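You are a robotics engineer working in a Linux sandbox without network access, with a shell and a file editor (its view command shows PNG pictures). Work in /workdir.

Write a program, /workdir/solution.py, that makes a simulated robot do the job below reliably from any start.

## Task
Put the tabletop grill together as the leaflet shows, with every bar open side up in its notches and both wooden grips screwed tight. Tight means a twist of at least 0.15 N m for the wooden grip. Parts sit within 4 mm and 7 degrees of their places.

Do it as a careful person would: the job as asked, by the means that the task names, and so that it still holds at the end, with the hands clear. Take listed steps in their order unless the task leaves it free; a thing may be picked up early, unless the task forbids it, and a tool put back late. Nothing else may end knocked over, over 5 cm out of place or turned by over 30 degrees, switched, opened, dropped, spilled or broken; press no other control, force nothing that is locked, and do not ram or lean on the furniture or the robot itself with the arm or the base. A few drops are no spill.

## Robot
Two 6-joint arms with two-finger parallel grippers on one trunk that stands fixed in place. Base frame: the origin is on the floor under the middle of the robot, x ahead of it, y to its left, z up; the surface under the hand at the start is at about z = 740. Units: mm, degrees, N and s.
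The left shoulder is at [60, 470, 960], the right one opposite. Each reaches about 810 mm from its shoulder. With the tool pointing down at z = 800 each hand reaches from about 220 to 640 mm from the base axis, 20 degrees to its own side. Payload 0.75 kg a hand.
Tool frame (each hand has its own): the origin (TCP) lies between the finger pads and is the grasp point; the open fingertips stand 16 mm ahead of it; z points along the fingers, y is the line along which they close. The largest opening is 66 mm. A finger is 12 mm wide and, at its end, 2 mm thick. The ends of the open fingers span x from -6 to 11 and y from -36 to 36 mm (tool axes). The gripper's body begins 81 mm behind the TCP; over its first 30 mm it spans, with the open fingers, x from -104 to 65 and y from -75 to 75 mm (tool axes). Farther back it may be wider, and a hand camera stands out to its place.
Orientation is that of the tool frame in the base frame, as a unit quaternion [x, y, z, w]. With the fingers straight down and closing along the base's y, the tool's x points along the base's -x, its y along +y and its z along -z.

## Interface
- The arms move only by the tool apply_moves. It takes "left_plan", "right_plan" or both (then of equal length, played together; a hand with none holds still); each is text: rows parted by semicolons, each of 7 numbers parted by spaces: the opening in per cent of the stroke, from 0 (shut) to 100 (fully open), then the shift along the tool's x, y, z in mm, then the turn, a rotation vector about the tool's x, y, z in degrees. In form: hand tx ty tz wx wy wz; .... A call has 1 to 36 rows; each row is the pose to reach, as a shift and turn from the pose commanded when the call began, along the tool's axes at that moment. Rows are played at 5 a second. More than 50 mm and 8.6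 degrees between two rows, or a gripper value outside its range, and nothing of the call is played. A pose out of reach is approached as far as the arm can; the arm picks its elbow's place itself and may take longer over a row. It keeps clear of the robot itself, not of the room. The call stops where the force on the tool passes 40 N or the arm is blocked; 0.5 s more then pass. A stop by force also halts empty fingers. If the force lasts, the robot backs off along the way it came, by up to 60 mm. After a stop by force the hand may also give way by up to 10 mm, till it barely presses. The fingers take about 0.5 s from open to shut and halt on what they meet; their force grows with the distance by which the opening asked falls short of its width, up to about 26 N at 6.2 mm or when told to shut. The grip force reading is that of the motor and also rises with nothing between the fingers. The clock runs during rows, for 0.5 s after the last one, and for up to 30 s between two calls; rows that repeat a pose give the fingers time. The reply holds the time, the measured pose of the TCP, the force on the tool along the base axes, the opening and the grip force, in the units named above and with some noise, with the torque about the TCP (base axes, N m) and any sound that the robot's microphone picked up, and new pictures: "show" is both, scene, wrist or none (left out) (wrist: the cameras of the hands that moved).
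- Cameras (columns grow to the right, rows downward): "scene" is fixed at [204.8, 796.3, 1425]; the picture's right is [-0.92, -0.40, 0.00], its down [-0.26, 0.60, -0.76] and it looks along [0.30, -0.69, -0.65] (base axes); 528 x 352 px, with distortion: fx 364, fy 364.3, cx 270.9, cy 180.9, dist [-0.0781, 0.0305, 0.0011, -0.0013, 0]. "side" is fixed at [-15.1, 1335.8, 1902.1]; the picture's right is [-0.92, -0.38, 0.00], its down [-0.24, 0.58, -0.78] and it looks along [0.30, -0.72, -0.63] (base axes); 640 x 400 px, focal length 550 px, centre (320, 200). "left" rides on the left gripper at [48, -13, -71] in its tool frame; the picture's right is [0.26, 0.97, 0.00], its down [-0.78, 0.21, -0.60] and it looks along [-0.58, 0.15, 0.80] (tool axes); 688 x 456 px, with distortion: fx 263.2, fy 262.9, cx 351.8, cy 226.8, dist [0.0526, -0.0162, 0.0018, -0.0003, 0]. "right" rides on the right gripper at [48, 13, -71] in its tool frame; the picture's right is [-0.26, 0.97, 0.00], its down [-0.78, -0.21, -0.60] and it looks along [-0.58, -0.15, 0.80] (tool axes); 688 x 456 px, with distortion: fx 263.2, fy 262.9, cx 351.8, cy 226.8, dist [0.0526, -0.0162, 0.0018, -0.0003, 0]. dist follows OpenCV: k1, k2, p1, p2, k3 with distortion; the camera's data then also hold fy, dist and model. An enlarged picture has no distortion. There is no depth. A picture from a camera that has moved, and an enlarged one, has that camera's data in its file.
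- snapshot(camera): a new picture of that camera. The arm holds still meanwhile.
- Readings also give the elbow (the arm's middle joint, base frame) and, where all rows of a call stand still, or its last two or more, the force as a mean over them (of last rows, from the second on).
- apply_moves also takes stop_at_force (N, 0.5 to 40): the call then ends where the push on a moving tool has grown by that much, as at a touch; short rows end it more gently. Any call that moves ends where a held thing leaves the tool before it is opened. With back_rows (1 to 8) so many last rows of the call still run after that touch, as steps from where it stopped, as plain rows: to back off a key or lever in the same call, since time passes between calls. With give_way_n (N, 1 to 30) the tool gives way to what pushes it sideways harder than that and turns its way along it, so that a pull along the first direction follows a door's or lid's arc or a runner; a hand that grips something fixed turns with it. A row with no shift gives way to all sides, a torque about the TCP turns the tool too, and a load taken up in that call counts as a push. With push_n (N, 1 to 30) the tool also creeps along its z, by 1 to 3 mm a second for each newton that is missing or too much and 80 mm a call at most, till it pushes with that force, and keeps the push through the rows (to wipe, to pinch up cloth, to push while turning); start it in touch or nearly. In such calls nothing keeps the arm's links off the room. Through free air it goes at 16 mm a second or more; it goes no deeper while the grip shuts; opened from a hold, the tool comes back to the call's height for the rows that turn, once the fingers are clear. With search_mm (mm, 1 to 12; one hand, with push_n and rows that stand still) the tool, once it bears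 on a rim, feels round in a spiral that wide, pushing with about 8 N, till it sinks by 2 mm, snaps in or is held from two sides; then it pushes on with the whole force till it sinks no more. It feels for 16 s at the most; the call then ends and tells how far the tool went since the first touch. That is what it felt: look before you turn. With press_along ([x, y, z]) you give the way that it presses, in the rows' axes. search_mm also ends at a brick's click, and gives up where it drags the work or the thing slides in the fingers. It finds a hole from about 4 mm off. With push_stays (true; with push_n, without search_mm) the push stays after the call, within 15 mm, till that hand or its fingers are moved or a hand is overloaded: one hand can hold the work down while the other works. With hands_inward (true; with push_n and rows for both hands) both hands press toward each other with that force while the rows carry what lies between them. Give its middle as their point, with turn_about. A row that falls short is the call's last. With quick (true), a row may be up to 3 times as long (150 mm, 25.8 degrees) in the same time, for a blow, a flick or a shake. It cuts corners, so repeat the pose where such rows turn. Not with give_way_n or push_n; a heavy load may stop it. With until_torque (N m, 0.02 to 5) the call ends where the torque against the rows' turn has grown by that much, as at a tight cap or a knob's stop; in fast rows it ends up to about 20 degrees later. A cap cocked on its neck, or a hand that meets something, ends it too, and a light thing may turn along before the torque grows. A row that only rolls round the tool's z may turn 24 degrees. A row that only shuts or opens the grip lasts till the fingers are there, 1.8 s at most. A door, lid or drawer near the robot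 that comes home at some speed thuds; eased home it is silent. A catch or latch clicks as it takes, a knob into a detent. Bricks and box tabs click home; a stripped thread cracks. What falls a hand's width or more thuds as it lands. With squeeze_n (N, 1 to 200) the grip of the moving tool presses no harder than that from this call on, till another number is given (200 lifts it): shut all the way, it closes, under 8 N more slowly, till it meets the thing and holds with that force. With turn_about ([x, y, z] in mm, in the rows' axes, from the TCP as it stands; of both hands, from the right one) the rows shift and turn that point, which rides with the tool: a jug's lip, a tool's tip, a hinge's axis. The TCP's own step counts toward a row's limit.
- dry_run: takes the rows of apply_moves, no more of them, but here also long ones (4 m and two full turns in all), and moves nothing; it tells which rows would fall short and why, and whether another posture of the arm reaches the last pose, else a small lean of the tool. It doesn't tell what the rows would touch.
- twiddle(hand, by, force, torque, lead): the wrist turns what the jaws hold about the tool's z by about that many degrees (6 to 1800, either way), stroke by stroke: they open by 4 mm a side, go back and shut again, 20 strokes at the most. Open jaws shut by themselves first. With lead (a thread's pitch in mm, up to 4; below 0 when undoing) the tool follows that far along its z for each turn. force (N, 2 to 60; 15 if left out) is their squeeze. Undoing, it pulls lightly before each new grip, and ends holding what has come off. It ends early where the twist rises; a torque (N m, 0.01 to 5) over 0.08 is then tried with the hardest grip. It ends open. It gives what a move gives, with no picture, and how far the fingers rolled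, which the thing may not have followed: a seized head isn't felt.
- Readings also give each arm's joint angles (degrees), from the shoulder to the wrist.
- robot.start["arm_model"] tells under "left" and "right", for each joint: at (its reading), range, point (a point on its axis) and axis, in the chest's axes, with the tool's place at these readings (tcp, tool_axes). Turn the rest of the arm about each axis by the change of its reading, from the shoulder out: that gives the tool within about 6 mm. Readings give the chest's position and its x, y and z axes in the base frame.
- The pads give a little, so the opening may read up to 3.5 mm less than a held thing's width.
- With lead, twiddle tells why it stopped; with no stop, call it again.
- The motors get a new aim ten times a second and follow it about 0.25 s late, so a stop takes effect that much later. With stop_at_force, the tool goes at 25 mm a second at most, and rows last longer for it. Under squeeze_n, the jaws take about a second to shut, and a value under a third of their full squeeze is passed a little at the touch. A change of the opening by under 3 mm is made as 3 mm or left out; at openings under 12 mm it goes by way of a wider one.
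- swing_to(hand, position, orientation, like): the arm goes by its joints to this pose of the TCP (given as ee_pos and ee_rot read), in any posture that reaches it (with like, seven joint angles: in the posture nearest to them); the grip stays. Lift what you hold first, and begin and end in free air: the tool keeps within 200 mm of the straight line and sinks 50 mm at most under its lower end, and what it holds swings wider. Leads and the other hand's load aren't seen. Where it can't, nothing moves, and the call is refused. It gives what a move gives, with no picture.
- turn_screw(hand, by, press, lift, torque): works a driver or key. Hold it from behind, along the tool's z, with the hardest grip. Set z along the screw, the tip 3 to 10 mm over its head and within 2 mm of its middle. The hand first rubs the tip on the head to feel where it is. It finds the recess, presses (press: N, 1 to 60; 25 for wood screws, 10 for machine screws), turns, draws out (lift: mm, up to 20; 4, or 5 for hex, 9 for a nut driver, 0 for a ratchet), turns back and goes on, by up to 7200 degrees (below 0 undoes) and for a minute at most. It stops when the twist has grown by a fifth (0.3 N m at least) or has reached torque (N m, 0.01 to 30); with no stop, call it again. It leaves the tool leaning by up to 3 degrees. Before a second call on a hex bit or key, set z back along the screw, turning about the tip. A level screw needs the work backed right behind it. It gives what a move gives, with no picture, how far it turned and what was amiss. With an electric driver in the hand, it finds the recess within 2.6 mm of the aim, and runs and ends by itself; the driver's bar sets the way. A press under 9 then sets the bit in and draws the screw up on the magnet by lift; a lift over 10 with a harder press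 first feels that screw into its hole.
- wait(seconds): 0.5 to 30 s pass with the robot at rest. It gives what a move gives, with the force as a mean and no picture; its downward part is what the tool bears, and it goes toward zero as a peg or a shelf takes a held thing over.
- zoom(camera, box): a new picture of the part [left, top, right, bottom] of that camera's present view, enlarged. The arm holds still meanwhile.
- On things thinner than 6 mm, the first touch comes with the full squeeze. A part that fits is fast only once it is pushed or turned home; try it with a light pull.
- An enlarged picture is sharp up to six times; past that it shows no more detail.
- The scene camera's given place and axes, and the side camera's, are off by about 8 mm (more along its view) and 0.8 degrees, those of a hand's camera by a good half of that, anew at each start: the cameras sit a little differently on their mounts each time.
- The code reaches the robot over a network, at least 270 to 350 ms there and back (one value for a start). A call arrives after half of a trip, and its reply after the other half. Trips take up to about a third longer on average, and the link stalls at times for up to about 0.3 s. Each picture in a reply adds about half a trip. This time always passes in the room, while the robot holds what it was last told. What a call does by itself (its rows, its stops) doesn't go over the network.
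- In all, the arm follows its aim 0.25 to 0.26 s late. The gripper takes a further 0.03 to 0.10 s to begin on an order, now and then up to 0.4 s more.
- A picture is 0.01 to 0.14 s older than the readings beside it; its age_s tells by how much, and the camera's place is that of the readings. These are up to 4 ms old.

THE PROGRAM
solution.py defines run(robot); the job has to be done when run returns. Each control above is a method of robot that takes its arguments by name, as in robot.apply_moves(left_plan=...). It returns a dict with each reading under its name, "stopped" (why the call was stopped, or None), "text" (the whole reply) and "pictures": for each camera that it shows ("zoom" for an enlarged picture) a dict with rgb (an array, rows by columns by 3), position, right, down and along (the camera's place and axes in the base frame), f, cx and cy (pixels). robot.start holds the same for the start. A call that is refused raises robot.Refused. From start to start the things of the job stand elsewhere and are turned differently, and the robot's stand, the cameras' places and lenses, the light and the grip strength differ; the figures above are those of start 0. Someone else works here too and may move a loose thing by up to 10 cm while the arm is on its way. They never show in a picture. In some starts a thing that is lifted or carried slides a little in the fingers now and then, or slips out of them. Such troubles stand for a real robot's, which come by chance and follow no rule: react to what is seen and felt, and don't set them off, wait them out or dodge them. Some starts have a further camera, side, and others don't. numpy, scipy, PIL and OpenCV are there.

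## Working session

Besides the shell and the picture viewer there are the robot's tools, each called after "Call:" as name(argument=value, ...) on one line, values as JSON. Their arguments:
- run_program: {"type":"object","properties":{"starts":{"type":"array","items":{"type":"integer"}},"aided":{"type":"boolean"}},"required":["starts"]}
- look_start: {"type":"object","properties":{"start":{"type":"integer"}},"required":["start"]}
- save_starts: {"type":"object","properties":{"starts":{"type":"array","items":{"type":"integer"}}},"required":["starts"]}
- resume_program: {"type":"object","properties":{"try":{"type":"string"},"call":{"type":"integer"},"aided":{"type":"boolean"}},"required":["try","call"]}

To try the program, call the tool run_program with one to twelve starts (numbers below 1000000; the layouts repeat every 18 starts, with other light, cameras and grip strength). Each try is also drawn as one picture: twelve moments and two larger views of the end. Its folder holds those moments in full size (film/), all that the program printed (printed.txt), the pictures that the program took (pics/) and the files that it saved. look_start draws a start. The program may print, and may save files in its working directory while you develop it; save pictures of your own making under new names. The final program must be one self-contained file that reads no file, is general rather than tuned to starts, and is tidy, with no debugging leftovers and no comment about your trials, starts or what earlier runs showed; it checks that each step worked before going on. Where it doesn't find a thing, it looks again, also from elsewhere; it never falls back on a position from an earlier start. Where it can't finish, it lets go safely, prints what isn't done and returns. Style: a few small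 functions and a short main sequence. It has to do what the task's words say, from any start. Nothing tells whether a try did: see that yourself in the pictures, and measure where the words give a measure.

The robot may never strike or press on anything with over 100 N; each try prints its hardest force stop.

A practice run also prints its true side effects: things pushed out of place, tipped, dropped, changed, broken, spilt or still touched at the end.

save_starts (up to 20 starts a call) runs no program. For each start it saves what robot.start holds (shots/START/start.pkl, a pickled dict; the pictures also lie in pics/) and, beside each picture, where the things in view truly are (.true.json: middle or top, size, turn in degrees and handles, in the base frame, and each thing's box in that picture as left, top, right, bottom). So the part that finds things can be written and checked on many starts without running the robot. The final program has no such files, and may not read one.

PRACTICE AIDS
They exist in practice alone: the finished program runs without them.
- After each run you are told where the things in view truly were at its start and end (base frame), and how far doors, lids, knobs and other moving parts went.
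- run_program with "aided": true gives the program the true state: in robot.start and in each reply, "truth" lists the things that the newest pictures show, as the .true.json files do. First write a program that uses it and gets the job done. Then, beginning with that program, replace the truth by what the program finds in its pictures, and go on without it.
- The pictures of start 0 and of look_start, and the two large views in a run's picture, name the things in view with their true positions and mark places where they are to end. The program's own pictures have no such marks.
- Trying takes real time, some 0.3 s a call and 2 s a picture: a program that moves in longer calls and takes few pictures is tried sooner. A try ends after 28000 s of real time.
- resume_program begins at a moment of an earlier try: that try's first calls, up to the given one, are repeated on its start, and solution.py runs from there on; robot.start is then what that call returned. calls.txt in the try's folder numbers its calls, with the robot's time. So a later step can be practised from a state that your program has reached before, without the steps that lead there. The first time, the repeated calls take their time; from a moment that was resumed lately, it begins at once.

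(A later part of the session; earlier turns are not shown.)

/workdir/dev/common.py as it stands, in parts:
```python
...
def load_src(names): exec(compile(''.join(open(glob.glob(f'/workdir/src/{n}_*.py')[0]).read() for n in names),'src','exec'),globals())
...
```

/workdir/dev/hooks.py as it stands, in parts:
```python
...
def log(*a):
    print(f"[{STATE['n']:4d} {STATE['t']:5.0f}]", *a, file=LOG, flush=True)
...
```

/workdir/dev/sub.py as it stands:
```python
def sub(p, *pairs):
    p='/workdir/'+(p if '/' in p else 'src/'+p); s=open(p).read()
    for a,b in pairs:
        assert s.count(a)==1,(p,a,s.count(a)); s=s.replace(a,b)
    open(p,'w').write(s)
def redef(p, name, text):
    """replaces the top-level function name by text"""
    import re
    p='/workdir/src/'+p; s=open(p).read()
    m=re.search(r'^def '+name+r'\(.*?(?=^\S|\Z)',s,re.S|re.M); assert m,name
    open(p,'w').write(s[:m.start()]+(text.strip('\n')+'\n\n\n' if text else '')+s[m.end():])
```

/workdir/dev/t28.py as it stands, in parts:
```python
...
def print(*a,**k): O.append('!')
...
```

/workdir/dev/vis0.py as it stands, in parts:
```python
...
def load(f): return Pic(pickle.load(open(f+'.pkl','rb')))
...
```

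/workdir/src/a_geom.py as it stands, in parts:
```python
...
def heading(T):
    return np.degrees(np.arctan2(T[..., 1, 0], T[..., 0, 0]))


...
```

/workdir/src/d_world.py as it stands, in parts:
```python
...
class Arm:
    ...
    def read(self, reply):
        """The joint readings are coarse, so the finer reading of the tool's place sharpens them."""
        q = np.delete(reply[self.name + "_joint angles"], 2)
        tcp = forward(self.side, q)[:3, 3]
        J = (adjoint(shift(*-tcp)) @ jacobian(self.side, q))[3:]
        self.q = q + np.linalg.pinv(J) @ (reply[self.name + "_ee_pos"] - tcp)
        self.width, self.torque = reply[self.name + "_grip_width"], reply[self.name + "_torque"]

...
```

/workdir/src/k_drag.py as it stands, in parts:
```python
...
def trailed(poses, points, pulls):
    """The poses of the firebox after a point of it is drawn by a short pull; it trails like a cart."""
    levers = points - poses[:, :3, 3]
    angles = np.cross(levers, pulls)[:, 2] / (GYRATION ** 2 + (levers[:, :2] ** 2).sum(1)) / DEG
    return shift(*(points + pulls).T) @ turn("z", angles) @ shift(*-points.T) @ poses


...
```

Call:
run_program(starts=[19,27,30,36,34,21])

```text
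start 19: the program ran to its end; ended at 1334 s after 755 calls; force stops 0; side effects: none; picture: runs/018_start19/film.png
truly, at the start (base frame, mm): grill firebox middle [405.0, -66.0, 787.0], turned -93.0 degrees; grill bar middle [391.0, 364.0, 761.0], turned -99.0 degrees; grill bar middle [386.0, 335.0, 761.0], turned -99.0 degrees; grill bar middle [381.0, 305.0, 761.0], turned -99.0 degrees; grill bar middle [376.0, 275.0, 761.0], turned -99.0 degrees; grill bar middle [371.0, 246.0, 761.0], turned -99.0 degrees; grill bar middle [367.0, 216.0, 761.0], turned -99.0 degrees; grill bar middle [362.0, 187.0, 761.0], turned -99.0 degrees; notched bearer middle [400.0, -301.0, 766.0], turned 0.0 degrees; notched bearer middle [400.0, -339.0, 766.0], turned 0.0 degrees; grease gutter middle [442.0, -376.0, 756.0], turned -177.0 degrees; coal pan middle [281.0, -472.0, 767.0], turned -1.0 degrees; grease cup middle [475.0, -441.0, 765.0], turned 38.0 degrees; wooden grip middle [525.0, -430.0, 773.0], turned -90.0 degrees; wooden grip middle [525.0, -480.0, 773.0], turned -90.0 degrees; grill bar board middle [376.0, 275.0, 751.0], turned -99.0 degrees
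truly, at the end (base frame, mm): grill firebox middle [405.0, -66.0, 787.0], turned -93.0 degrees; grill bar middle [426.0, -37.0, 845.0], turned 87.0 degrees; grill bar middle [425.0, -67.0, 845.0], turned 87.0 degrees; grill bar middle [420.0, -156.0, 845.0], turned 87.0 degrees; grill bar middle [420.0, -126.0, 845.0], turned -93.0 degrees; grill bar middle [428.0, 23.0, 845.0], turned 87.0 degrees; grill bar middle [421.0, -96.0, 845.0], turned -93.0 degrees; grill bar middle [428.0, -7.0, 845.0], turned -93.0 degrees; notched bearer middle [373.0, -64.0, 830.0], turned 87.0 degrees; notched bearer middle [473.0, -69.0, 830.0], turned 87.0 degrees; grease gutter middle [336.0, -63.0, 826.0], turned 87.0 degrees; coal pan middle [424.0, -66.0, 808.0], turned 87.0 degrees; grease cup middle [327.0, -61.0, 776.0], turned -145.0 degrees; wooden grip middle [414.0, 101.0, 784.0], turned -84.0 degrees; wooden grip middle [397.0, -234.0, 784.0], turned -3.0 degrees; grill parts board middle [400.0, -396.0, 750.0], turned -90.0 degrees
Trying again: the fingers shut to 0.3 mm on the bar

start 27: the program crashed; ended at 316 s after 128 calls; force stops 0; side effects: br grip1 is still touched; picture: runs/018_start27/film.png
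truly, at the start (base frame, mm): grill firebox middle [415.0, -10.0, 787.0], turned -90.0 degrees; grill bar middle [499.0, 453.0, 746.0], turned -78.0 degrees; grill bar middle [454.0, 375.0, 761.0], turned -87.0 degrees; grill bar middle [456.0, 345.0, 761.0], turned -87.0 degrees; grill bar middle [458.0, 315.0, 761.0], turned -87.0 degrees; grill bar middle [460.0, 285.0, 761.0], turned -87.0 degrees; grill bar middle [462.0, 255.0, 761.0], turned -87.0 degrees; grill bar middle [464.0, 225.0, 761.0], turned -87.0 degrees; notched bearer middle [395.0, -257.0, 766.0], turned -2.0 degrees; notched bearer middle [394.0, -295.0, 766.0], turned -2.0 degrees; grease gutter middle [392.0, -337.0, 756.0], turned -2.0 degrees; coal pan middle [330.0, -413.0, 767.0], turned -2.0 degrees; grease cup middle [458.0, -413.0, 765.0], turned -92.0 degrees; wooden grip middle [516.0, -390.0, 773.0], turned -92.0 degrees; wooden grip middle [514.0, -440.0, 773.0], turned -92.0 degrees; grill bar board middle [458.0, 315.0, 751.0], turned -87.0 degrees
truly, at the end (base frame, mm): grill firebox middle [416.0, -10.0, 787.0], turned -90.0 degrees; grill bar middle [499.0, 453.0, 746.0], turned -78.0 degrees; grill bar middle [454.0, 375.0, 761.0], turned -87.0 degrees; grill bar middle [456.0, 345.0, 761.0], turned -87.0 degrees; grill bar middle [458.0, 315.0, 761.0], turned -87.0 degrees; grill bar middle [460.0, 285.0, 761.0], turned -87.0 degrees; grill bar middle [462.0, 255.0, 761.0], turned -87.0 degrees; grill bar middle [464.0, 225.0, 761.0], turned -87.0 degrees; notched bearer middle [395.0, -257.0, 766.0], turned -2.0 degrees; notched bearer middle [394.0, -295.0, 766.0], turned -2.0 degrees; grease gutter middle [392.0, -337.0, 756.0], turned -2.0 degrees; coal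 pan middle [330.0, -413.0, 767.0], turned -2.0 degrees; grease cup middle [458.0, -413.0, 765.0], turned -92.0 degrees; wooden grip middle [516.0, -390.0, 773.0], turned -92.0 degrees; wooden grip middle [491.0, -192.0, 1600.0], turned 93.0 degrees; grill bar board middle [458.0, 315.0, 751.0], turned -87.0 degrees
Trying again: row 1 steps farther than a row can; nothing moved
Trying again: row 1 steps farther than a row can; nothing moved
Trying again: row 22 steps farther than a row can; nothing moved
Trying again: no clear way
Trying again: no clear way
Trying again: no clear way
Trying again: no wooden grip can be brought to its place
Trying again: no clear way
Trying again: no clear way
Trying again: no clear way
Trying again: no clear way
Trying again: no clear way
Trying again: no clear way
Trying again: no clear way
Trying again: no clear way
Trying again: no clear way
Trying again: no clear way
Trying again: no clear way
Trying again: no clear way
Trying again: no clear way
Stopped: a coal pan could not be fitted
Traceback (most recent call last):
  File "solution.py", line 1767, in run
    try: _run(Spy(robot))
         ~~~~^^^^^^^^^^^^
  File "solution.py", line 1675, in run
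    travel(world, arm, HOME)
    ~~~~~~^^^^^^^^^^^^^^^^^^
  File "solution.py", line 1029, in travel
    path = way(world, arm, goal)
  File "solution.py", line 1021, in way
    raise Trouble("no clear way")
<run_path>.Trouble: no clear way

start 30: the program ran to its end; ended at 1499 s after 937 calls; force stops 1, the hardest at 40 N; side effects: none; picture: runs/018_start30/film.png
truly, at the start (base frame, mm): grill firebox middle [425.0, -5.0, 787.0], turned 179.0 degrees; grill bar middle [457.0, 513.0, 761.0], turned -116.0 degrees; grill bar middle [444.0, 486.0, 761.0], turned -116.0 degrees; grill bar middle [431.0, 459.0, 761.0], turned -116.0 degrees; grill bar middle [418.0, 432.0, 761.0], turned -116.0 degrees; grill bar middle [405.0, 405.0, 761.0], turned -116.0 degrees; grill bar middle [391.0, 378.0, 761.0], turned -116.0 degrees; grill bar middle [378.0, 351.0, 761.0], turned -116.0 degrees; notched bearer middle [400.0, -151.0, 766.0], turned 0.0 degrees; notched bearer middle [400.0, -189.0, 766.0], turned 0.0 degrees; grease gutter middle [400.0, -231.0, 756.0], turned 0.0 degrees; coal pan middle [340.0, -309.0, 767.0], turned 0.0 degrees; grease cup middle [468.0, -305.0, 765.0], turned -90.0 degrees; wooden grip middle [525.0, -280.0, 773.0], turned -90.0 degrees; wooden grip middle [525.0, -330.0, 773.0], turned -90.0 degrees; grill parts board middle [400.0, -245.0, 750.0], turned -90.0 degrees
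truly, at the end (base frame, mm): grill firebox middle [401.0, 122.0, 787.0], turned -149.0 degrees; grill bar middle [463.0, 138.0, 845.0], turned -149.0 degrees; grill bar middle [411.0, 107.0, 845.0], turned -149.0 degrees; grill bar middle [386.0, 91.0, 845.0], turned -149.0 degrees; grill bar middle [334.0, 60.0, 845.0], turned -149.0 degrees; grill bar middle [360.0, 76.0, 845.0], turned -149.0 degrees; grill bar middle [437.0, 123.0, 845.0], turned -149.0 degrees; grill bar middle [489.0, 152.0, 845.0], turned -149.0 degrees; notched bearer middle [386.0, 150.0, 830.0], turned 31.0 degrees; notched bearer middle [437.0, 64.0, 830.0], turned 31.0 degrees; grease gutter middle [366.0, 182.0, 826.0], turned 31.0 degrees; coal pan middle [412.0, 107.0, 808.0], turned -149.0 degrees; grease cup middle [361.0, 189.0, 776.0], turned -127.0 degrees; wooden grip middle [257.0, 35.0, 784.0], turned 180.0 degrees; wooden grip middle [546.0, 208.0, 784.0], turned 31.0 degrees; grill bar board middle [417.0, 430.0, 751.0], turned -116.0 degrees

start 36: the program ran to its end; ended at 1115 s after 566 calls; force stops 1, the hardest at 40 N; side effects: none; picture: runs/018_start36/film.png
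truly, at the start (base frame, mm): grill firebox middle [519.0, 34.0, 787.0], turned -177.0 degrees; grill bar middle [562.0, 484.0, 761.0], turned -105.0 degrees; grill bar middle [554.0, 455.0, 761.0], turned -105.0 degrees; grill bar middle [546.0, 426.0, 761.0], turned -105.0 degrees; grill bar middle [538.0, 397.0, 761.0], turned -105.0 degrees; grill bar middle [530.0, 368.0, 761.0], turned -105.0 degrees; grill bar middle [522.0, 339.0, 761.0], turned -105.0 degrees; grill bar middle [514.0, 310.0, 761.0], turned -105.0 degrees; notched bearer middle [517.0, -157.0, 766.0], turned -6.0 degrees; notched bearer middle [513.0, -195.0, 766.0], turned -6.0 degrees; grease gutter middle [509.0, -237.0, 756.0], turned -6.0 degrees; coal pan middle [441.0, -308.0, 767.0], turned -6.0 degrees; grease cup middle [569.0, -317.0, 765.0], turned -96.0 degrees; wooden grip middle [628.0, -298.0, 773.0], turned -96.0 degrees; wooden grip middle [623.0, -348.0, 773.0], turned -96.0 degrees; grill parts board middle [507.0, -251.0, 750.0], turned -96.0 degrees
truly, at the end (base frame, mm): grill firebox middle [415.0, 72.0, 787.0], turned -137.0 degrees; grill bar middle [561.0, 485.0, 761.0], turned -105.0 degrees; grill bar middle [553.0, 456.0, 761.0], turned -105.0 degrees; grill bar middle [545.0, 427.0, 761.0], turned -105.0 degrees; grill bar middle [535.0, 398.0, 761.0], turned -105.0 degrees; grill bar middle [522.0, 371.0, 761.0], turned -105.0 degrees; grill bar middle [521.0, 340.0, 761.0], turned -105.0 degrees; grill bar middle [512.0, 311.0, 761.0], turned -105.0 degrees; notched bearer middle [517.0, -158.0, 766.0], turned -6.0 degrees; notched bearer middle [513.0, -195.0, 766.0], turned -6.0 degrees; grease gutter middle [509.0, -237.0, 756.0], turned -6.0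 degrees; coal pan middle [428.0, 60.0, 808.0], turned 43.0 degrees; grease cup middle [363.0, 129.0, 774.0], turned -58.0 degrees; wooden grip middle [271.0, -14.0, 782.0], turned -57.0 degrees; wooden grip middle [237.0, 11.0, 781.0], turned -50.0 degrees; grill bar board middle [537.0, 398.0, 751.0], turned -105.0 degrees
Trying again: the wooden grip has moved
Trying again: stopped in row 17 (left hand): the force on the tool passed its limit at 40 N (the readings are from after the stop); the commanded pose is now the measured one
Trying again: the wooden grip has moved
Trying again: the wooden grip has moved
Trying again: the wooden grip has moved
Trying again: no wooden grip can be brought to its place
Trying again: no wooden grip can be brought to its place
Trying again: no wooden grip can be brought to its place
Trying again: the fingers shut to 0.0 mm on the wooden grip
Trying again: no wooden grip can be brought to its place
Trying again: the fingers shut to 26.2 mm on the grease cup
Trying again: the grease cup has moved
Trying again: no grease gutter can be brought to its place
Trying again: no grease gutter can be brought to its place
Trying again: no grease gutter can be brought to its place
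Trying again: no grease gutter can be brought to its place
Trying again: no grease gutter can be brought to its place
Trying again: no grease gutter can be brought to its place
Trying again: no grease gutter can be brought to its place
Trying again: no grease gutter can be brought to its place
Stopped: a grease gutter could not be fitted

start 34: the program ran to its end; ended at 620 s after 282 calls; force stops 1, the hardest at 40 N; side effects: none; picture: runs/018_start34/film.png
truly, at the start (base frame, mm): grill firebox middle [422.0, 34.0, 787.0], turned -88.0 degrees; grill bar middle [434.0, 468.0, 761.0], turned -96.0 degrees; grill bar middle [431.0, 438.0, 761.0], turned -96.0 degrees; grill bar middle [428.0, 408.0, 761.0], turned -96.0 degrees; grill bar middle [425.0, 378.0, 761.0], turned -96.0 degrees; grill bar middle [422.0, 348.0, 761.0], turned -96.0 degrees; grill bar middle [419.0, 318.0, 761.0], turned -96.0 degrees; grill bar middle [416.0, 288.0, 761.0], turned -96.0 degrees; notched bearer middle [400.0, -201.0, 766.0], turned 0.0 degrees; notched bearer middle [400.0, -239.0, 766.0], turned 0.0 degrees; grease gutter middle [400.0, -281.0, 756.0], turned 0.0 degrees; coal pan middle [301.0, -395.0, 767.0], turned -16.0 degrees; grease cup middle [469.0, -373.0, 765.0], turned 127.0 degrees; wooden grip middle [525.0, -330.0, 773.0], turned -90.0 degrees; wooden grip middle [511.0, -527.0, 754.0], turned 81.0 degrees; grill parts board middle [400.0, -295.0, 750.0], turned -90.0 degrees
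truly, at the end (base frame, mm): grill firebox middle [440.0, 33.0, 787.0], turned -84.0 degrees; grill bar middle [434.0, 468.0, 761.0], turned -96.0 degrees; grill bar middle [431.0, 438.0, 761.0], turned -96.0 degrees; grill bar middle [428.0, 408.0, 761.0], turned -96.0 degrees; grill bar middle [425.0, 378.0, 761.0], turned -96.0 degrees; grill bar middle [422.0, 348.0, 761.0], turned -96.0 degrees; grill bar middle [419.0, 318.0, 761.0], turned -96.0 degrees; grill bar middle [416.0, 288.0, 761.0], turned -96.0 degrees; notched bearer middle [400.0, -201.0, 766.0], turned 0.0 degrees; notched bearer middle [400.0, -239.0, 766.0], turned 0.0 degrees; grease gutter middle [400.0, -281.0, 756.0], turned 0.0 degrees; coal pan middle [449.0, 34.0, 815.0], turned -92.0 degrees; grease cup middle [469.0, -373.0, 765.0], turned 127.0 degrees; wooden grip middle [290.0, 2.0, 765.0], turned -43.0 degrees; wooden grip middle [469.0, -374.0, 777.0], turned -9.0 degrees; grill bar board middle [425.0, 378.0, 751.0], turned -96.0 degrees
Trying again: the wooden grip has moved
Trying again: the wooden grip has moved
Trying again: the wooden grip has moved
Trying again: the wooden grip has moved
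Trying again: no room for the grasp
Trying again: no wooden grip can be brought to its place
Trying again: no wooden grip can be brought to its place
Trying again: no wooden grip can be brought to its place
Trying again: row 1 steps farther than a row can; nothing moved
Trying again: the coal pan has moved
Trying again: the coal pan has moved
Trying again: stopped in row 6 (right hand): the force on the tool passed its limit at 40 N (the readings are from after the stop); the commanded pose is now the measured one
Trying again: the coal pan has moved
Trying again: the coal pan has moved
Trying again: the coal pan has moved
Trying again: row 1 steps farther than a row can; nothing moved
Stopped: a coal pan could not be fitted

start 21: the program ran to its end; ended at 581 s after 268 calls; force stops 1, the hardest at 49 N; side effects: none; picture: runs/018_start21/film.png
truly, at the start (base frame, mm): grill firebox middle [616.0, 85.0, 787.0], turned -90.0 degrees; grill bar middle [500.0, 546.0, 755.0], turned 69.0 degrees; grill bar middle [523.0, 483.0, 761.0], turned -97.0 degrees; grill bar middle [520.0, 453.0, 761.0], turned -97.0 degrees; grill bar middle [516.0, 424.0, 761.0], turned -97.0 degrees; grill bar middle [513.0, 394.0, 761.0], turned -97.0 degrees; grill bar middle [509.0, 364.0, 761.0], turned -97.0 degrees; grill bar middle [506.0, 334.0, 761.0], turned -97.0 degrees; notched bearer middle [542.0, -154.0, 766.0], turned -2.0 degrees; notched bearer middle [540.0, -192.0, 766.0], turned -2.0 degrees; grease gutter middle [539.0, -234.0, 756.0], turned -2.0 degrees; coal pan middle [463.0, -353.0, 767.0], turned 139.0 degrees; grease cup middle [604.0, -310.0, 765.0], turned -92.0 degrees; wooden grip middle [724.0, -276.0, 754.0],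 turned 169.0 degrees; wooden grip middle [661.0, -337.0, 773.0], turned -92.0 degrees; grill parts board middle [539.0, -248.0, 750.0], turned -92.0 degrees
truly, at the end (base frame, mm): grill firebox middle [402.0, 82.0, 787.0], turned -92.0 degrees; grill bar middle [500.0, 546.0, 755.0], turned 70.0 degrees; grill bar middle [522.0, 484.0, 761.0], turned -97.0 degrees; grill bar middle [519.0, 454.0, 761.0], turned -97.0 degrees; grill bar middle [516.0, 425.0, 761.0], turned -97.0 degrees; grill bar middle [512.0, 395.0, 761.0], turned -97.0 degrees; grill bar middle [509.0, 365.0, 761.0], turned -97.0 degrees; grill bar middle [506.0, 335.0, 761.0], turned -97.0 degrees; notched bearer middle [542.0, -155.0, 766.0], turned -2.0 degrees; notched bearer middle [541.0, -193.0, 766.0], turned -2.0 degrees; grease gutter middle [539.0, -235.0, 756.0], turned -2.0 degrees; coal pan middle [419.0, 81.0, 808.0], turned 88.0 degrees; grease cup middle [324.0, 85.0, 776.0], turned -106.0 degrees; wooden grip middle [724.0, -276.0, 754.0], turned 169.0 degrees; wooden grip middle [545.0, 276.0, 765.0], turned -15.0 degrees; grill bar board middle [516.0, 424.0, 751.0], turned -97.0 degrees
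Trying again: no wooden grip can be brought to its place
Trying again: no wooden grip can be brought to its place
Trying again: no wooden grip can be brought to its place
Trying again: no wooden grip can be brought to its place
Trying again: no wooden grip can be brought to its place
Trying again: no wooden grip can be brought to its place
Trying again: no wooden grip can be brought to its place
Trying again: no wooden grip can be brought to its place
Trying again: no wooden grip can be brought to its place
Trying again: row 6 steps farther than a row can; nothing moved
Trying again: row 1 steps farther than a row can; nothing moved
Trying again: row 17 steps farther than a row can; nothing moved
Trying again: stopped in row 12 (right hand): the force on the tool passed its limit at 49 N (the readings are from after the stop); the commanded pose is now the measured one
Trying again: no grease gutter can be brought to its place
Trying again: no grease gutter can be brought to its place
Trying again: no grease gutter can be brought to its place
Trying again: no grease gutter can be brought to its place
Trying again: no grease gutter can be brought to its place
Trying again: no grease gutter can be brought to its place
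Trying again: no grease gutter can be brought to its place
Trying again: no grease gutter can be brought to its place
Stopped: a grease gutter could not be fitted
```

```bash
cd /workdir
cat > dev/lg.sh <<'E'
#!/bin/bash
# lg.sh run_start from to [width]: log lines of calls from..to
awk -v a=$2 -v b=$3 '{n=substr($0,2,4)+0} n>=a && n<=b' /workdir/runs/$1/log.txt | cut -c1-${4:-170}
E
chmod +x dev/lg.sh; grep -n -m3 TROUBLE runs/018_start27/log.txt; grep -B22 -A8 -m1 TROUBLE runs/018_start27/log.txt | cut -c1-200
```

```text
105:[  65   170] TROUBLE row 1 steps farther than a row can; nothing moved
106:[  65   170] TROUBLE row 1 steps farther than a row can; nothing moved
140:[  92   229] TROUBLE row 1 steps farther than a row can; nothing moved
[  52   148]     move left 7 err [ 0.38  0.41 -0.48] 0.40 dq [ 0.03 -0.04 -0.08 -0.33 -0.16  0.28] F [12.7, -2.3, -2.7] w 66.1
[  54   149]   see 54 left f946 firebox0:242/0.78/3.9 grip15:58/0.44/0.6
[  54   149]     held grip15 [ 0.01 -3.29  0.01  0.71 -0.06 -2.01] c=[349.8  59.3 825.5] yaw=-89.9 tilt=1.4 sd [0.68 2.04 0.76 1.3  0.44 1.02]
[  54   149] insert grip15 c=[349.8  59.3 825.5] yaw=-89.9 tilt=1.4
[  55   154]   text apply_moves ["right hand out of reach, approached as far as the arm can: row 15 (row 15: the arm would meet the robot's body; short by 10.0 mm and 0.0 degrees)"]
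[  55   154]     nudge right moved [-132.69 -257.91  -78.71] err [-202.09 -360.36  -78.61] max 415.0 elbow 127 F [3.4, 8.0, -5.7]
[  56   155]   text apply_moves ["right hand out of reach, approached as far as the arm can: row 1 (row 1: the arm would meet the robot's body; short by 44.0 mm and 0.0 degrees)"]
[  56   155]     nudge right moved [-0.51 -1.    0.2 ] err [-202.61 -361.37  -78.42] max 416.1 elbow 128 F [2.6, 7.7, -6.7]
[  57   156]   text apply_moves ["right hand out of reach, approached as far as the arm can: row 1 (row 1: the arm would meet the robot's body; short by 42.0 mm and 1.0 degrees)"]
[  57   156]     nudge right moved [-0.  -0.1  0.1] err [-202.62 -361.47  -78.32] max 416.2 elbow 128 F [3.7, 7.3, -6.0]
[  58   157]   text apply_moves ["right hand out of reach, approached as far as the arm can: row 1 (row 1: the arm would meet the robot's body; short by 10.0 mm and 0.0 degrees)"]
[  58   157]     nudge right moved [ 3.43  3.7  -5.03] err [-198.12 -355.82  -83.44] max 409.2 elbow 128 F [-1.7, -0.4, 13.3]
[  58   157] inserted True grip15 [  -0.13   -1.94   -3.33  356.47 -196.96  -41.9 ]
[  59   160]   roll left 6->148 tcp [-52.87 -47.77 204.3 ] w 66.1 T 0.14 F [4.6, -0.7, -3.5]
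[  61   165]   roll left 148->-160 tcp [-53.38 -47.86 203.81] w 34.0 T -0.12 F [5.0, -1.1, -3.0]
[  62   167]     nudge left moved [  64.    -52.2  -119.12] err [14.95 -5.66 31.36] max 18.3 elbow 93 F [-10.2, 6.8, 1.2]
[  63   168]   text apply_moves ['left hand out of reach, approached as far as the arm can: row 2 (row 2: joint 6 at its end (1 is at the shoulder); short by 6.0 mm and 7.0 degrees)']
[  63   168]     nudge left moved [-0.59 -0.22 -7.69] err [15.01 -4.58 23.05] max 17.5 elbow 93 F [-2.4, 2.7, 2.4]
[  64   169]   text apply_moves ['left hand out of reach, approached as far as the arm can: row 1 (row 1: joint 6 at its end (1 is at the shoulder); short by 4.0 mm and 5.0 degrees)']
[  64   169]     nudge left moved [ 0.48  0.23 -0.94] err [15.63 -4.19 22.05] max 18.1 elbow 93 F [0.1, 1.5, 2.5]
[  65   170]   text apply_moves ['left hand out of reach, approached as far as the arm can: row 1 (row 1: joint 6 at its end (1 is at the shoulder); short by 10.0 mm and 5.0 degrees)']
[  65   170]     nudge left moved [ 1.19  0.33 -2.73] err [17.06 -3.91 19.33] max 19.4 elbow 94 F [6.8, -3.5, 2.3]
[  65   170] TROUBLE row 1 steps farther than a row can; nothing moved
[  65   170] TROUBLE row 1 steps farther than a row can; nothing moved
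[  65   170] route grip15 11.0 right [ -0.   3.  -0.   4.   0. -35.] ('relay', array([289., -73., 740.]), np.float64(1.0))
[  65   170] lower grip15
[  66   177]   text apply_moves ["right hand out of reach, approached as far as the arm can: row 1 (row 1: the arm would meet the robot's body; short by 23.0 mm and 0.0 degrees)"]
[  67   180]   text apply_moves ['right hand out of reach, approached as far as the arm can: row 7 (row 7: the arm is stretched; short by 12.0 mm and 0.0 degrees)']
[  68   181]   text apply_moves ['right hand out of reach, approached as far as the arm can: row 1 (row 1: the arm is stretched; short by 14.0 mm and 0.0 degrees)']
[  69   182]   text apply_moves ['right hand out of reach, approached as far as the arm can: row 1 (row 1: the arm is stretched; short by 5.0 mm and 6.0 degrees)']
[  70   184]     move right 16 err [ 63.58 101.33  52.9 ] 166.87 dq [ -2.35  19.16 -47.57   5.28  25.6  162.78] F [1.8, 12.1, 18.0] w 26.5
```

```bash
cd /workdir; dev/lg.sh 018_start27 28 52 | grep -v -E "FOUND|hunt" | tail -22
```

```text
[  35   100]   see 35 left f406 firebox0:97/0.85/0.7 rack2:204/0.97/1.3 bar8:365/0.70/0.3 bar9:376/0.71/0.5 bar10:384/0.74/0.4 bar11:501/0.86/0.7 bar12:378/0.95/0.3 bar13
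[  35   100] left [ 0.38  0.16 -0.14 -0.2  -1.84 -3.89 -0.02  0.23 -0.   -2.91  2.33  0.47 -0.03  0.46  0.1  -0.83  3.24 -0.8 ]
[  35   100] right [-1.02 -0.35  0.7   2.58 -0.95  4.08 -0.   -0.09 -0.    0.06  0.26  0.87  0.05 -0.12 -0.   -0.93  4.2  12.11]
[  35   100] route grip15 21.7 right [  0.  -0.   0.   4.   0. -37.] ('relay', array([332., -12., 766.]), np.float64(1.0))
[  35   100] route grip16 inf left [  0.  -0.   0.   4.   0. -37.] goal
[  35   100] pick grip15 c=[ 514.  -439.2  774.1] yaw=-1.9 tilt=0.2
[  36   115]     move right 7 err [-0.35 -0.07 -1.2 ] 0.46 dq [ 0.09  0.22 -0.12 -0.25  0.2  -0.06] F [0.8, -0.2, 3.1] w 66.1
[  38   116]   see 38 right f275 board1:54/1.00/0.4 cup4:72/0.98/0.2 gutter5:80/0.74/0.6 grip15:78/0.78/0.5 grip16:72/0.84/0.3
[  39   119]     move right 3 err [-0.49  1.22 -1.16] 0.15 dq [ 0.18  0.09  0.09 -0.05 -0.07  0.11] F [13.1, 2.0, -2.1] w 66.1
[  41   121]   see 41 right f275 board1:46/1.00/0.3 cup4:32/1.00/0.1 grip15:78/0.78/0.1 grip16:82/0.78/0.2
[  42   123]     move right 5 err [-0.28  0.37  0.24] 0.11 dq [ 0.04 -0.07  0.08  0.01 -0.02  0.15] F [1.0, 0.7, 5.1] w 38.0
[  43   124]     nudge right moved [ 0.61 -0.29 -7.26] err [ 0.3   0.05 -0.22] max 0.4 elbow 92 F [2.1, 1.1, 3.6]
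[  44   126]     nudge right moved [-0.7  -0.07 -4.87] err [-0.4  -0.04  0.86] max 0.5 elbow 93 F [1.6, 0.7, 4.2]
[  45   127]     nudge right moved [-0.27 -0.65 -5.76] err [-0.75 -0.67 -0.65] max 1.3 elbow 93 F [1.0, 1.0, 3.7]
[  46   128]     nudge right moved [ 0.36  0.96 -1.05] err [-0.36  0.38 -1.69] max 0.6 elbow 93 F [0.3, 1.0, 3.4]
[  47   129] picked w 26.3 [ 0.   -0.01  0.   -0.27  0.   -1.89]
[  47   129] route grip15 inf left [  0.  -0.   0.   4.   0. -37.] goal
[  47   129] lower grip15
[  49   142]     move right 24 err [-5.43  7.92 35.65] 2.27 dq [ 0.78 -2.88 -1.06  0.12  1.68  0.6 ] F [-12.8, -16.8, 25.8] w 26.5
[  51   143]   see 51 right f275 firebox0:385/0.83/1.1 board1:112/0.68/0.1 pan3:184/0.61/1.2 gutter5:40/0.65/0.4 bearer6:102/0.74/0.3 bearer7:92/0.73/0.2 grip15:57/0.62/0
[  51   143]     held grip15 [-0.12 -2.23  0.    0.3  -0.11 -1.63] c=[349.4  58.4 824.9] yaw=-89.9 tilt=1.1 sd [0.72 2.84 0.76 1.74 0.51 1.3 ]
[  52   148]     move left 7 err [ 0.38  0.41 -0.48] 0.40 dq [ 0.03 -0.04 -0.08 -0.33 -0.16  0.28] F [12.7, -2.3, -2.7] w 66.1
```

```bash
cd /workdir; for s in 19 30 36 34 21; do echo "== $s"; grep -c "out of reach" runs/018_start$s/log.txt; done; grep -v -E "nudge|  see|hunt|FOUND|    move|held|route.* inf |END" runs/018_start21/log.txt | cut -c1-165 | awk '!s[substr($0,13)]++' | head -50
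```

```text
== 19
0
== 30
0
== 36
5
== 34
45
== 21
11
[  26    47] FIND pan3 (np.float64(542.860459326985), np.float64(-248.5913740432237))
[  26    47] FIND cup4 (np.float64(542.860459326985), np.float64(-248.5913740432237))
[  26    47] FIND gutter5 (np.float64(542.860459326985), np.float64(-248.5913740432237))
[  26    47] FIND bar14 (np.float64(518.5453694248556), np.float64(422.6308205734518))
[  26    47] FIND grip16 (np.float64(542.65963598858), np.float64(-248.99128198097887))
[  29    81] left [-1.37  0.06  0.02  3.56 -0.3   1.56 -0.17 -0.09  0.    1.03 -0.94 -0.71 -0.38  0.31  0.2  -1.4   4.5   8.09]
[  29    81] right [-0.24 -0.15  0.05  1.17 -2.02 -2.51 -0.06  0.01 -0.   -2.48 -2.94  0.38  0.32 -0.33 -0.18  1.53  2.16 -0.31]
[  29    81] DRAG [-75. -53.] [619.49  84.32] -90.1 to [581.23  92.23] -82.3
[  48   120] relocated firebox0 c=[583.7  97.5 787.5] yaw=-79.8 tilt=0.0
[  48   120] DRAGGED [583.71  97.45] -79.8 short 518.2222379006007
[  48   120] DRAG [  0. -53.] [583.71  97.45] -79.8 to [527.95  76.16] -77.9
[  67   154] relocated firebox0 c=[520.8  75.4 787.5] yaw=-74.4 tilt=0.0
[  67   154] DRAGGED [520.85  75.35] -74.4 short 257.70779208414814
[  67   154] DRAG [  0. -53.] [520.85  75.35] -74.4 to [455.6   97.12] -80.8
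[  83   183] relocated firebox0 c=[456.2  94.3 787.5] yaw=-80.6 tilt=0.0
[  83   183] DRAGGED [456.19  94.28] -80.6 short 55.69195102170079
[  83   183] DRAG [ 75. -53.] [456.19  94.28] -80.6 to [410.9   85.36] -91.3
[ 105   222] relocated firebox0 c=[405.   80.  787.5] yaw=-91.6 tilt=0.0
[ 105   222] DRAGGED [405.01  79.96] -91.6 short 0.0
[ 105   222] route grip15 21.2 right [  0. -25.   0.  -2.   0. -29.] ('relay', array([406.,  25., 790.]), np.float64(1.0))
[ 105   222] pick grip15 c=[ 665.5 -338.8  773.6] yaw=-1.8 tilt=0.2
[ 114   241] picked w 26.5 [ 0.    0.07  0.    0.38  0.   -0.02]
[ 114   241] route grip15 20.3 right [  0. -25.   0.  -2.   0. -29.] ('relay', array([411.,  55., 790.]), np.float64(1.0))
[ 114   241] lower grip15
[ 121   262] insert grip15 c=[410.2  53.8 821.5] yaw=51.1 tilt=0.4
[ 125   267] inserted True grip15 [-0.02 -0.14  0.04  0.55 -0.52 -0.41]
[ 125   267] let_go c=[411.8  54.8 814.6] yaw=50.6 tilt=0.1
[ 132   275] relocated grip15 c=[411.6  55.  814.7] yaw=-54.4 tilt=0.1
[ 132   275] PUT grip15 c=[411.6  55.  814.7] yaw=-54.4 tilt=0.1
[ 132   275] route grip15 10.4 left [  0.  -0.   0.   4.   0. -37.] ('relay', array([558., 260., 740.]), np.float64(1.0))
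[ 132   275] pick grip15 c=[411.6  55.  814.7] yaw=-54.4 tilt=0.1
[ 141   298] picked w 26.5 [ 0.   -0.52  0.   -1.13  0.   -0.33]
[ 141   298] route grip15 10.0 left [  0.   1.   0.   5.   0. -37.] ('relay', array([548., 275., 740.]), np.float64(1.0))
[ 147   315] insert grip15 c=[546.  275.9 772.3] yaw=-15.7 tilt=1.4
[ 154   323] inserted True grip15 [ 0.03 -0.41 -0.06  1.54 -0.9   0.78]
[ 154   323] let_go c=[549.1 273.8 765.8] yaw=-15.8 tilt=0.4
[ 161   332] relocated grip15 c=[547.6 274.1 765.7] yaw=-15.8 tilt=1.1
[ 161   332] PUT grip15 c=[547.6 274.1 765.7] yaw=-15.8 tilt=1.1
[ 161   332] route grip15 0.6 left [  0.  -0.   0.   4.   0. -37.] goal
[ 161   332] TROUBLE no wooden grip can be brought to its place
[ 161   332] route cup4 3.0 right [  0. -24.   0.  -2.   0. -20.] goal
[ 161   332] route pan3 3.7 right [  0.  24.   0.   0.   0. -20.] goal
[ 161   332] pick pan3 c=[ 467.1 -354.8  767.1] yaw=139.1 tilt=0.1
[ 169   373] picked w 5.7 [ 0.   -0.51  0.   -0.28  0.   -0.72]
[ 169   373] route pan3 1.9 right [  0.  25.   0.   1.   0. -20.] goal
[ 169   373] lower pan3
[ 181   401] insert pan3 c=[ 341.4 -421.1 1101. ] yaw=12.1 tilt=35.6
[ 185   417]   text apply_moves ['right hand out of reach, approached as far as the arm can: row 12 (row 12: joint 6 at its end (1 is at the shoulder); short by 7.0 
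[ 186   420]   text apply_moves ['right hand out of reach, approached as far as the arm can: row 7 (row 7: joint 6 at its end (1 is at the shoulder); short by 8.0 mm
[ 186   420] TROUBLE row 6 steps farther than a row can; nothing moved
```

```bash
cd /workdir; dev/lg.sh 018_start21 169 186 200 | grep -v route; python3 - <<'E'
import pickle,glob,numpy as np
exec(open("/workdir/dev/common.py").read()); load_src('abcdefghijk')
for f in sorted(glob.glob('/workdir/runs/018_*/drags.pkl')):
    for spot,a,t,b in pickle.load(open(f,'rb')):
        p=(a@spot)[None,:3,3]; d=(b@spot)[None,:3,3]-p; o=[]
        for GYRATION in (90,110,130,160):
            T=a[None]
            for k in range(7): T=trailed(T,p+k*d/7,d/7)
            o.append(round(float(heading(T[0]@inv(a))),1))
        print(f[-17:-10],spot[:2,3],'pull',round(norm(d)),'miss',round(norm(((b-t)@spot)[:3,3])),'turn',round(float(heading(b@inv(a))),1),o)
E
```

```text
[ 169   373] picked w 5.7 [ 0.   -0.51  0.   -0.28  0.   -0.72]
[ 169   373] lower pan3
[ 171   380]     move right 23 err [-2.16 -1.57 -6.18] 0.81 dq [ 0.06  0.35  0.33 -0.02  0.13 -0.1 ] F [2.7, 3.6, 0.6] w 5.7
[ 173   381]   see 173 right f275 firebox0:67/0.57/1.2 pan3:108/0.98/1.4
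[ 173   381]     held pan3 [ 0.21 -0.22 -0.09 -0.06  0.08 -2.03] c=[420.5  77.1 817.2] yaw=-91.4 tilt=0.8 seat0 [-0.63 -0.5   0.37  2.56 -2.67  8.51] sd [0.56 0.58 0.43 0.61 0.32 0.54]
[ 174   387]     move right 18 err [ 0.82  0.2  -2.44] 0.56 dq [ 0.21  0.38  0.08 -0.29 -0.    0.4 ] F [9.0, 2.7, 2.0] w 5.7
[ 175   390]     move left 9 err [ 0.53 -0.14 -0.75] 0.33 dq [-0.12  0.27 -0.26  0.26  0.24 -0.24] F [5.0, -10.0, 1.3] w 65.9
[ 177   392]   see 177 left f661 firebox0:460/0.89/0.5
[ 177   392]     held pan3 [ 0.21 -0.22 -0.09 -0.06  0.08 -2.03] c=[ 342.7 -420.5 1101.3] yaw=12.2 tilt=35.6 sd [0.56 0.58 0.43 0.61 0.32 0.54]
[ 179   400]     move left 10 err [-0.1   0.14  0.33] 0.20 dq [-0.02  0.11 -0.25  0.06  0.27 -0.09] F [-20.0, 13.6, -2.7] w 65.9
[ 181   401]   see 181 left f426 firebox0:566/0.78/0.4
[ 181   401]     held pan3 [ 0.21 -0.22 -0.09 -0.06  0.08 -2.03] c=[ 341.4 -421.1 1101. ] yaw=12.1 tilt=35.6 sd [0.56 0.58 0.43 0.61 0.32 0.54]
[ 181   401] insert pan3 c=[ 341.4 -421.1 1101. ] yaw=12.1 tilt=35.6
[ 183   408]     nudge right moved [-440.94  286.5    74.51] err [-530.4  -186.04   91.13] max 619.0 elbow 120 F [-3.7, 7.1, 1.9]
[ 184   414]     nudge right moved [ 470.33 -381.62  -58.82] err [ -22.12 -602.02   35.02] max 666.1 elbow 142 F [9.1, -0.7, 1.5]
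[ 185   417]   text apply_moves ['right hand out of reach, approached as far as the arm can: row 12 (row 12: joint 6 at its end (1 is at the shoulder); short by 7.0 mm and 2.0 degrees)']
[ 186   420]   text apply_moves ['right hand out of reach, approached as far as the arm can: row 7 (row 7: joint 6 at its end (1 is at the shoulder); short by 8.0 mm and 3.0 degrees)']
[ 186   420] TROUBLE row 6 steps farther than a row can; nothing moved
[ 186   420] lower pan3
start21 [-75. -53.] pull 48 miss 2 turn 10.3 [11.3, 9.2, 7.6, 5.7]
start21 [  0. -53.] pull 67 miss 7 turn 5.4 [3.8, 2.9, 2.2, 1.6]
start21 [  0. -53.] pull 70 miss 3 turn -6.2 [-10.2, -7.7, -6.0, -4.2]
start21 [ 75. -53.] pull 66 miss 8 turn -11.0 [-16.7, -13.7, -11.3, -8.5]
start30 [ 0. 88.] pull 83 miss 2 turn 7.6 [11.4, 8.8, 6.9, 4.9]
start30 [-75. -53.] pull 83 miss 5 turn 17.2 [23.3, 19.1, 15.7, 11.8]
start30 [  0. -53.] pull 38 miss 3 turn 7.2 [10.3, 7.5, 5.7, 4.0]
start36 [  0. -53.] pull 79 miss 7 turn 6.5 [11.9, 9.0, 7.0, 5.0]
start36 [120.5  47.5] pull 52 miss 9 turn 10.3 [15.0, 13.0, 11.2, 8.9]
start36 [  0. -53.] pull 53 miss 5 turn 9.4 [13.2, 9.8, 7.5, 5.2]
start36 [120.5  47.5] pull 24 miss 1 turn 3.5 [5.6, 4.8, 4.1, 3.2]
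start36 [-120.5  -12.5] pull 56 miss 10 turn 9.8 [14.5, 12.2, 10.3, 8.0]
```

```bash
cd /workdir; ls; ls dev; wc -l src/*
```

```text
dev
log.txt
pics
runs
shots
solution.py
src
start0
summ.py
ba0.py
cal.pkl
close_run.py
common.py
e1.py
fb0.py
fing.py
fits.pkl
hooks.py
hunt0.pkl
hunt1.pkl
lay.py
lg.sh
lib0.py
mk.sh
mont.py
parts0.py
plot.py
sub.py
survey_run.py
t.py
t1.py
t10.py
t11.py
t12.py
t13.py
t14.py
t15.py
t16.py
t17.py
t18.py
t19.py
t2.py
t20.py
t21.py
t22.py
t23.py
t24.py
t25.py
t26.py
t27.py
t28.py
t29.py
t3.py
t4.py
t5.py
t6.py
t6b.py
t7.py
t8.py
vis0.py
x1.py
x2.py
  128 src/a_geom.py
  166 src/b_shapes.py
  139 src/c_vision.py
  207 src/d_world.py
   53 src/e_parts.py
  179 src/f_search.py
  170 src/g_motion.py
  163 src/h_look.py
   94 src/i_plan.py
  171 src/j_skills.py
  110 src/k_drag.py
   80 src/l_job.py
   15 src/z_main.py
 1675 total
```

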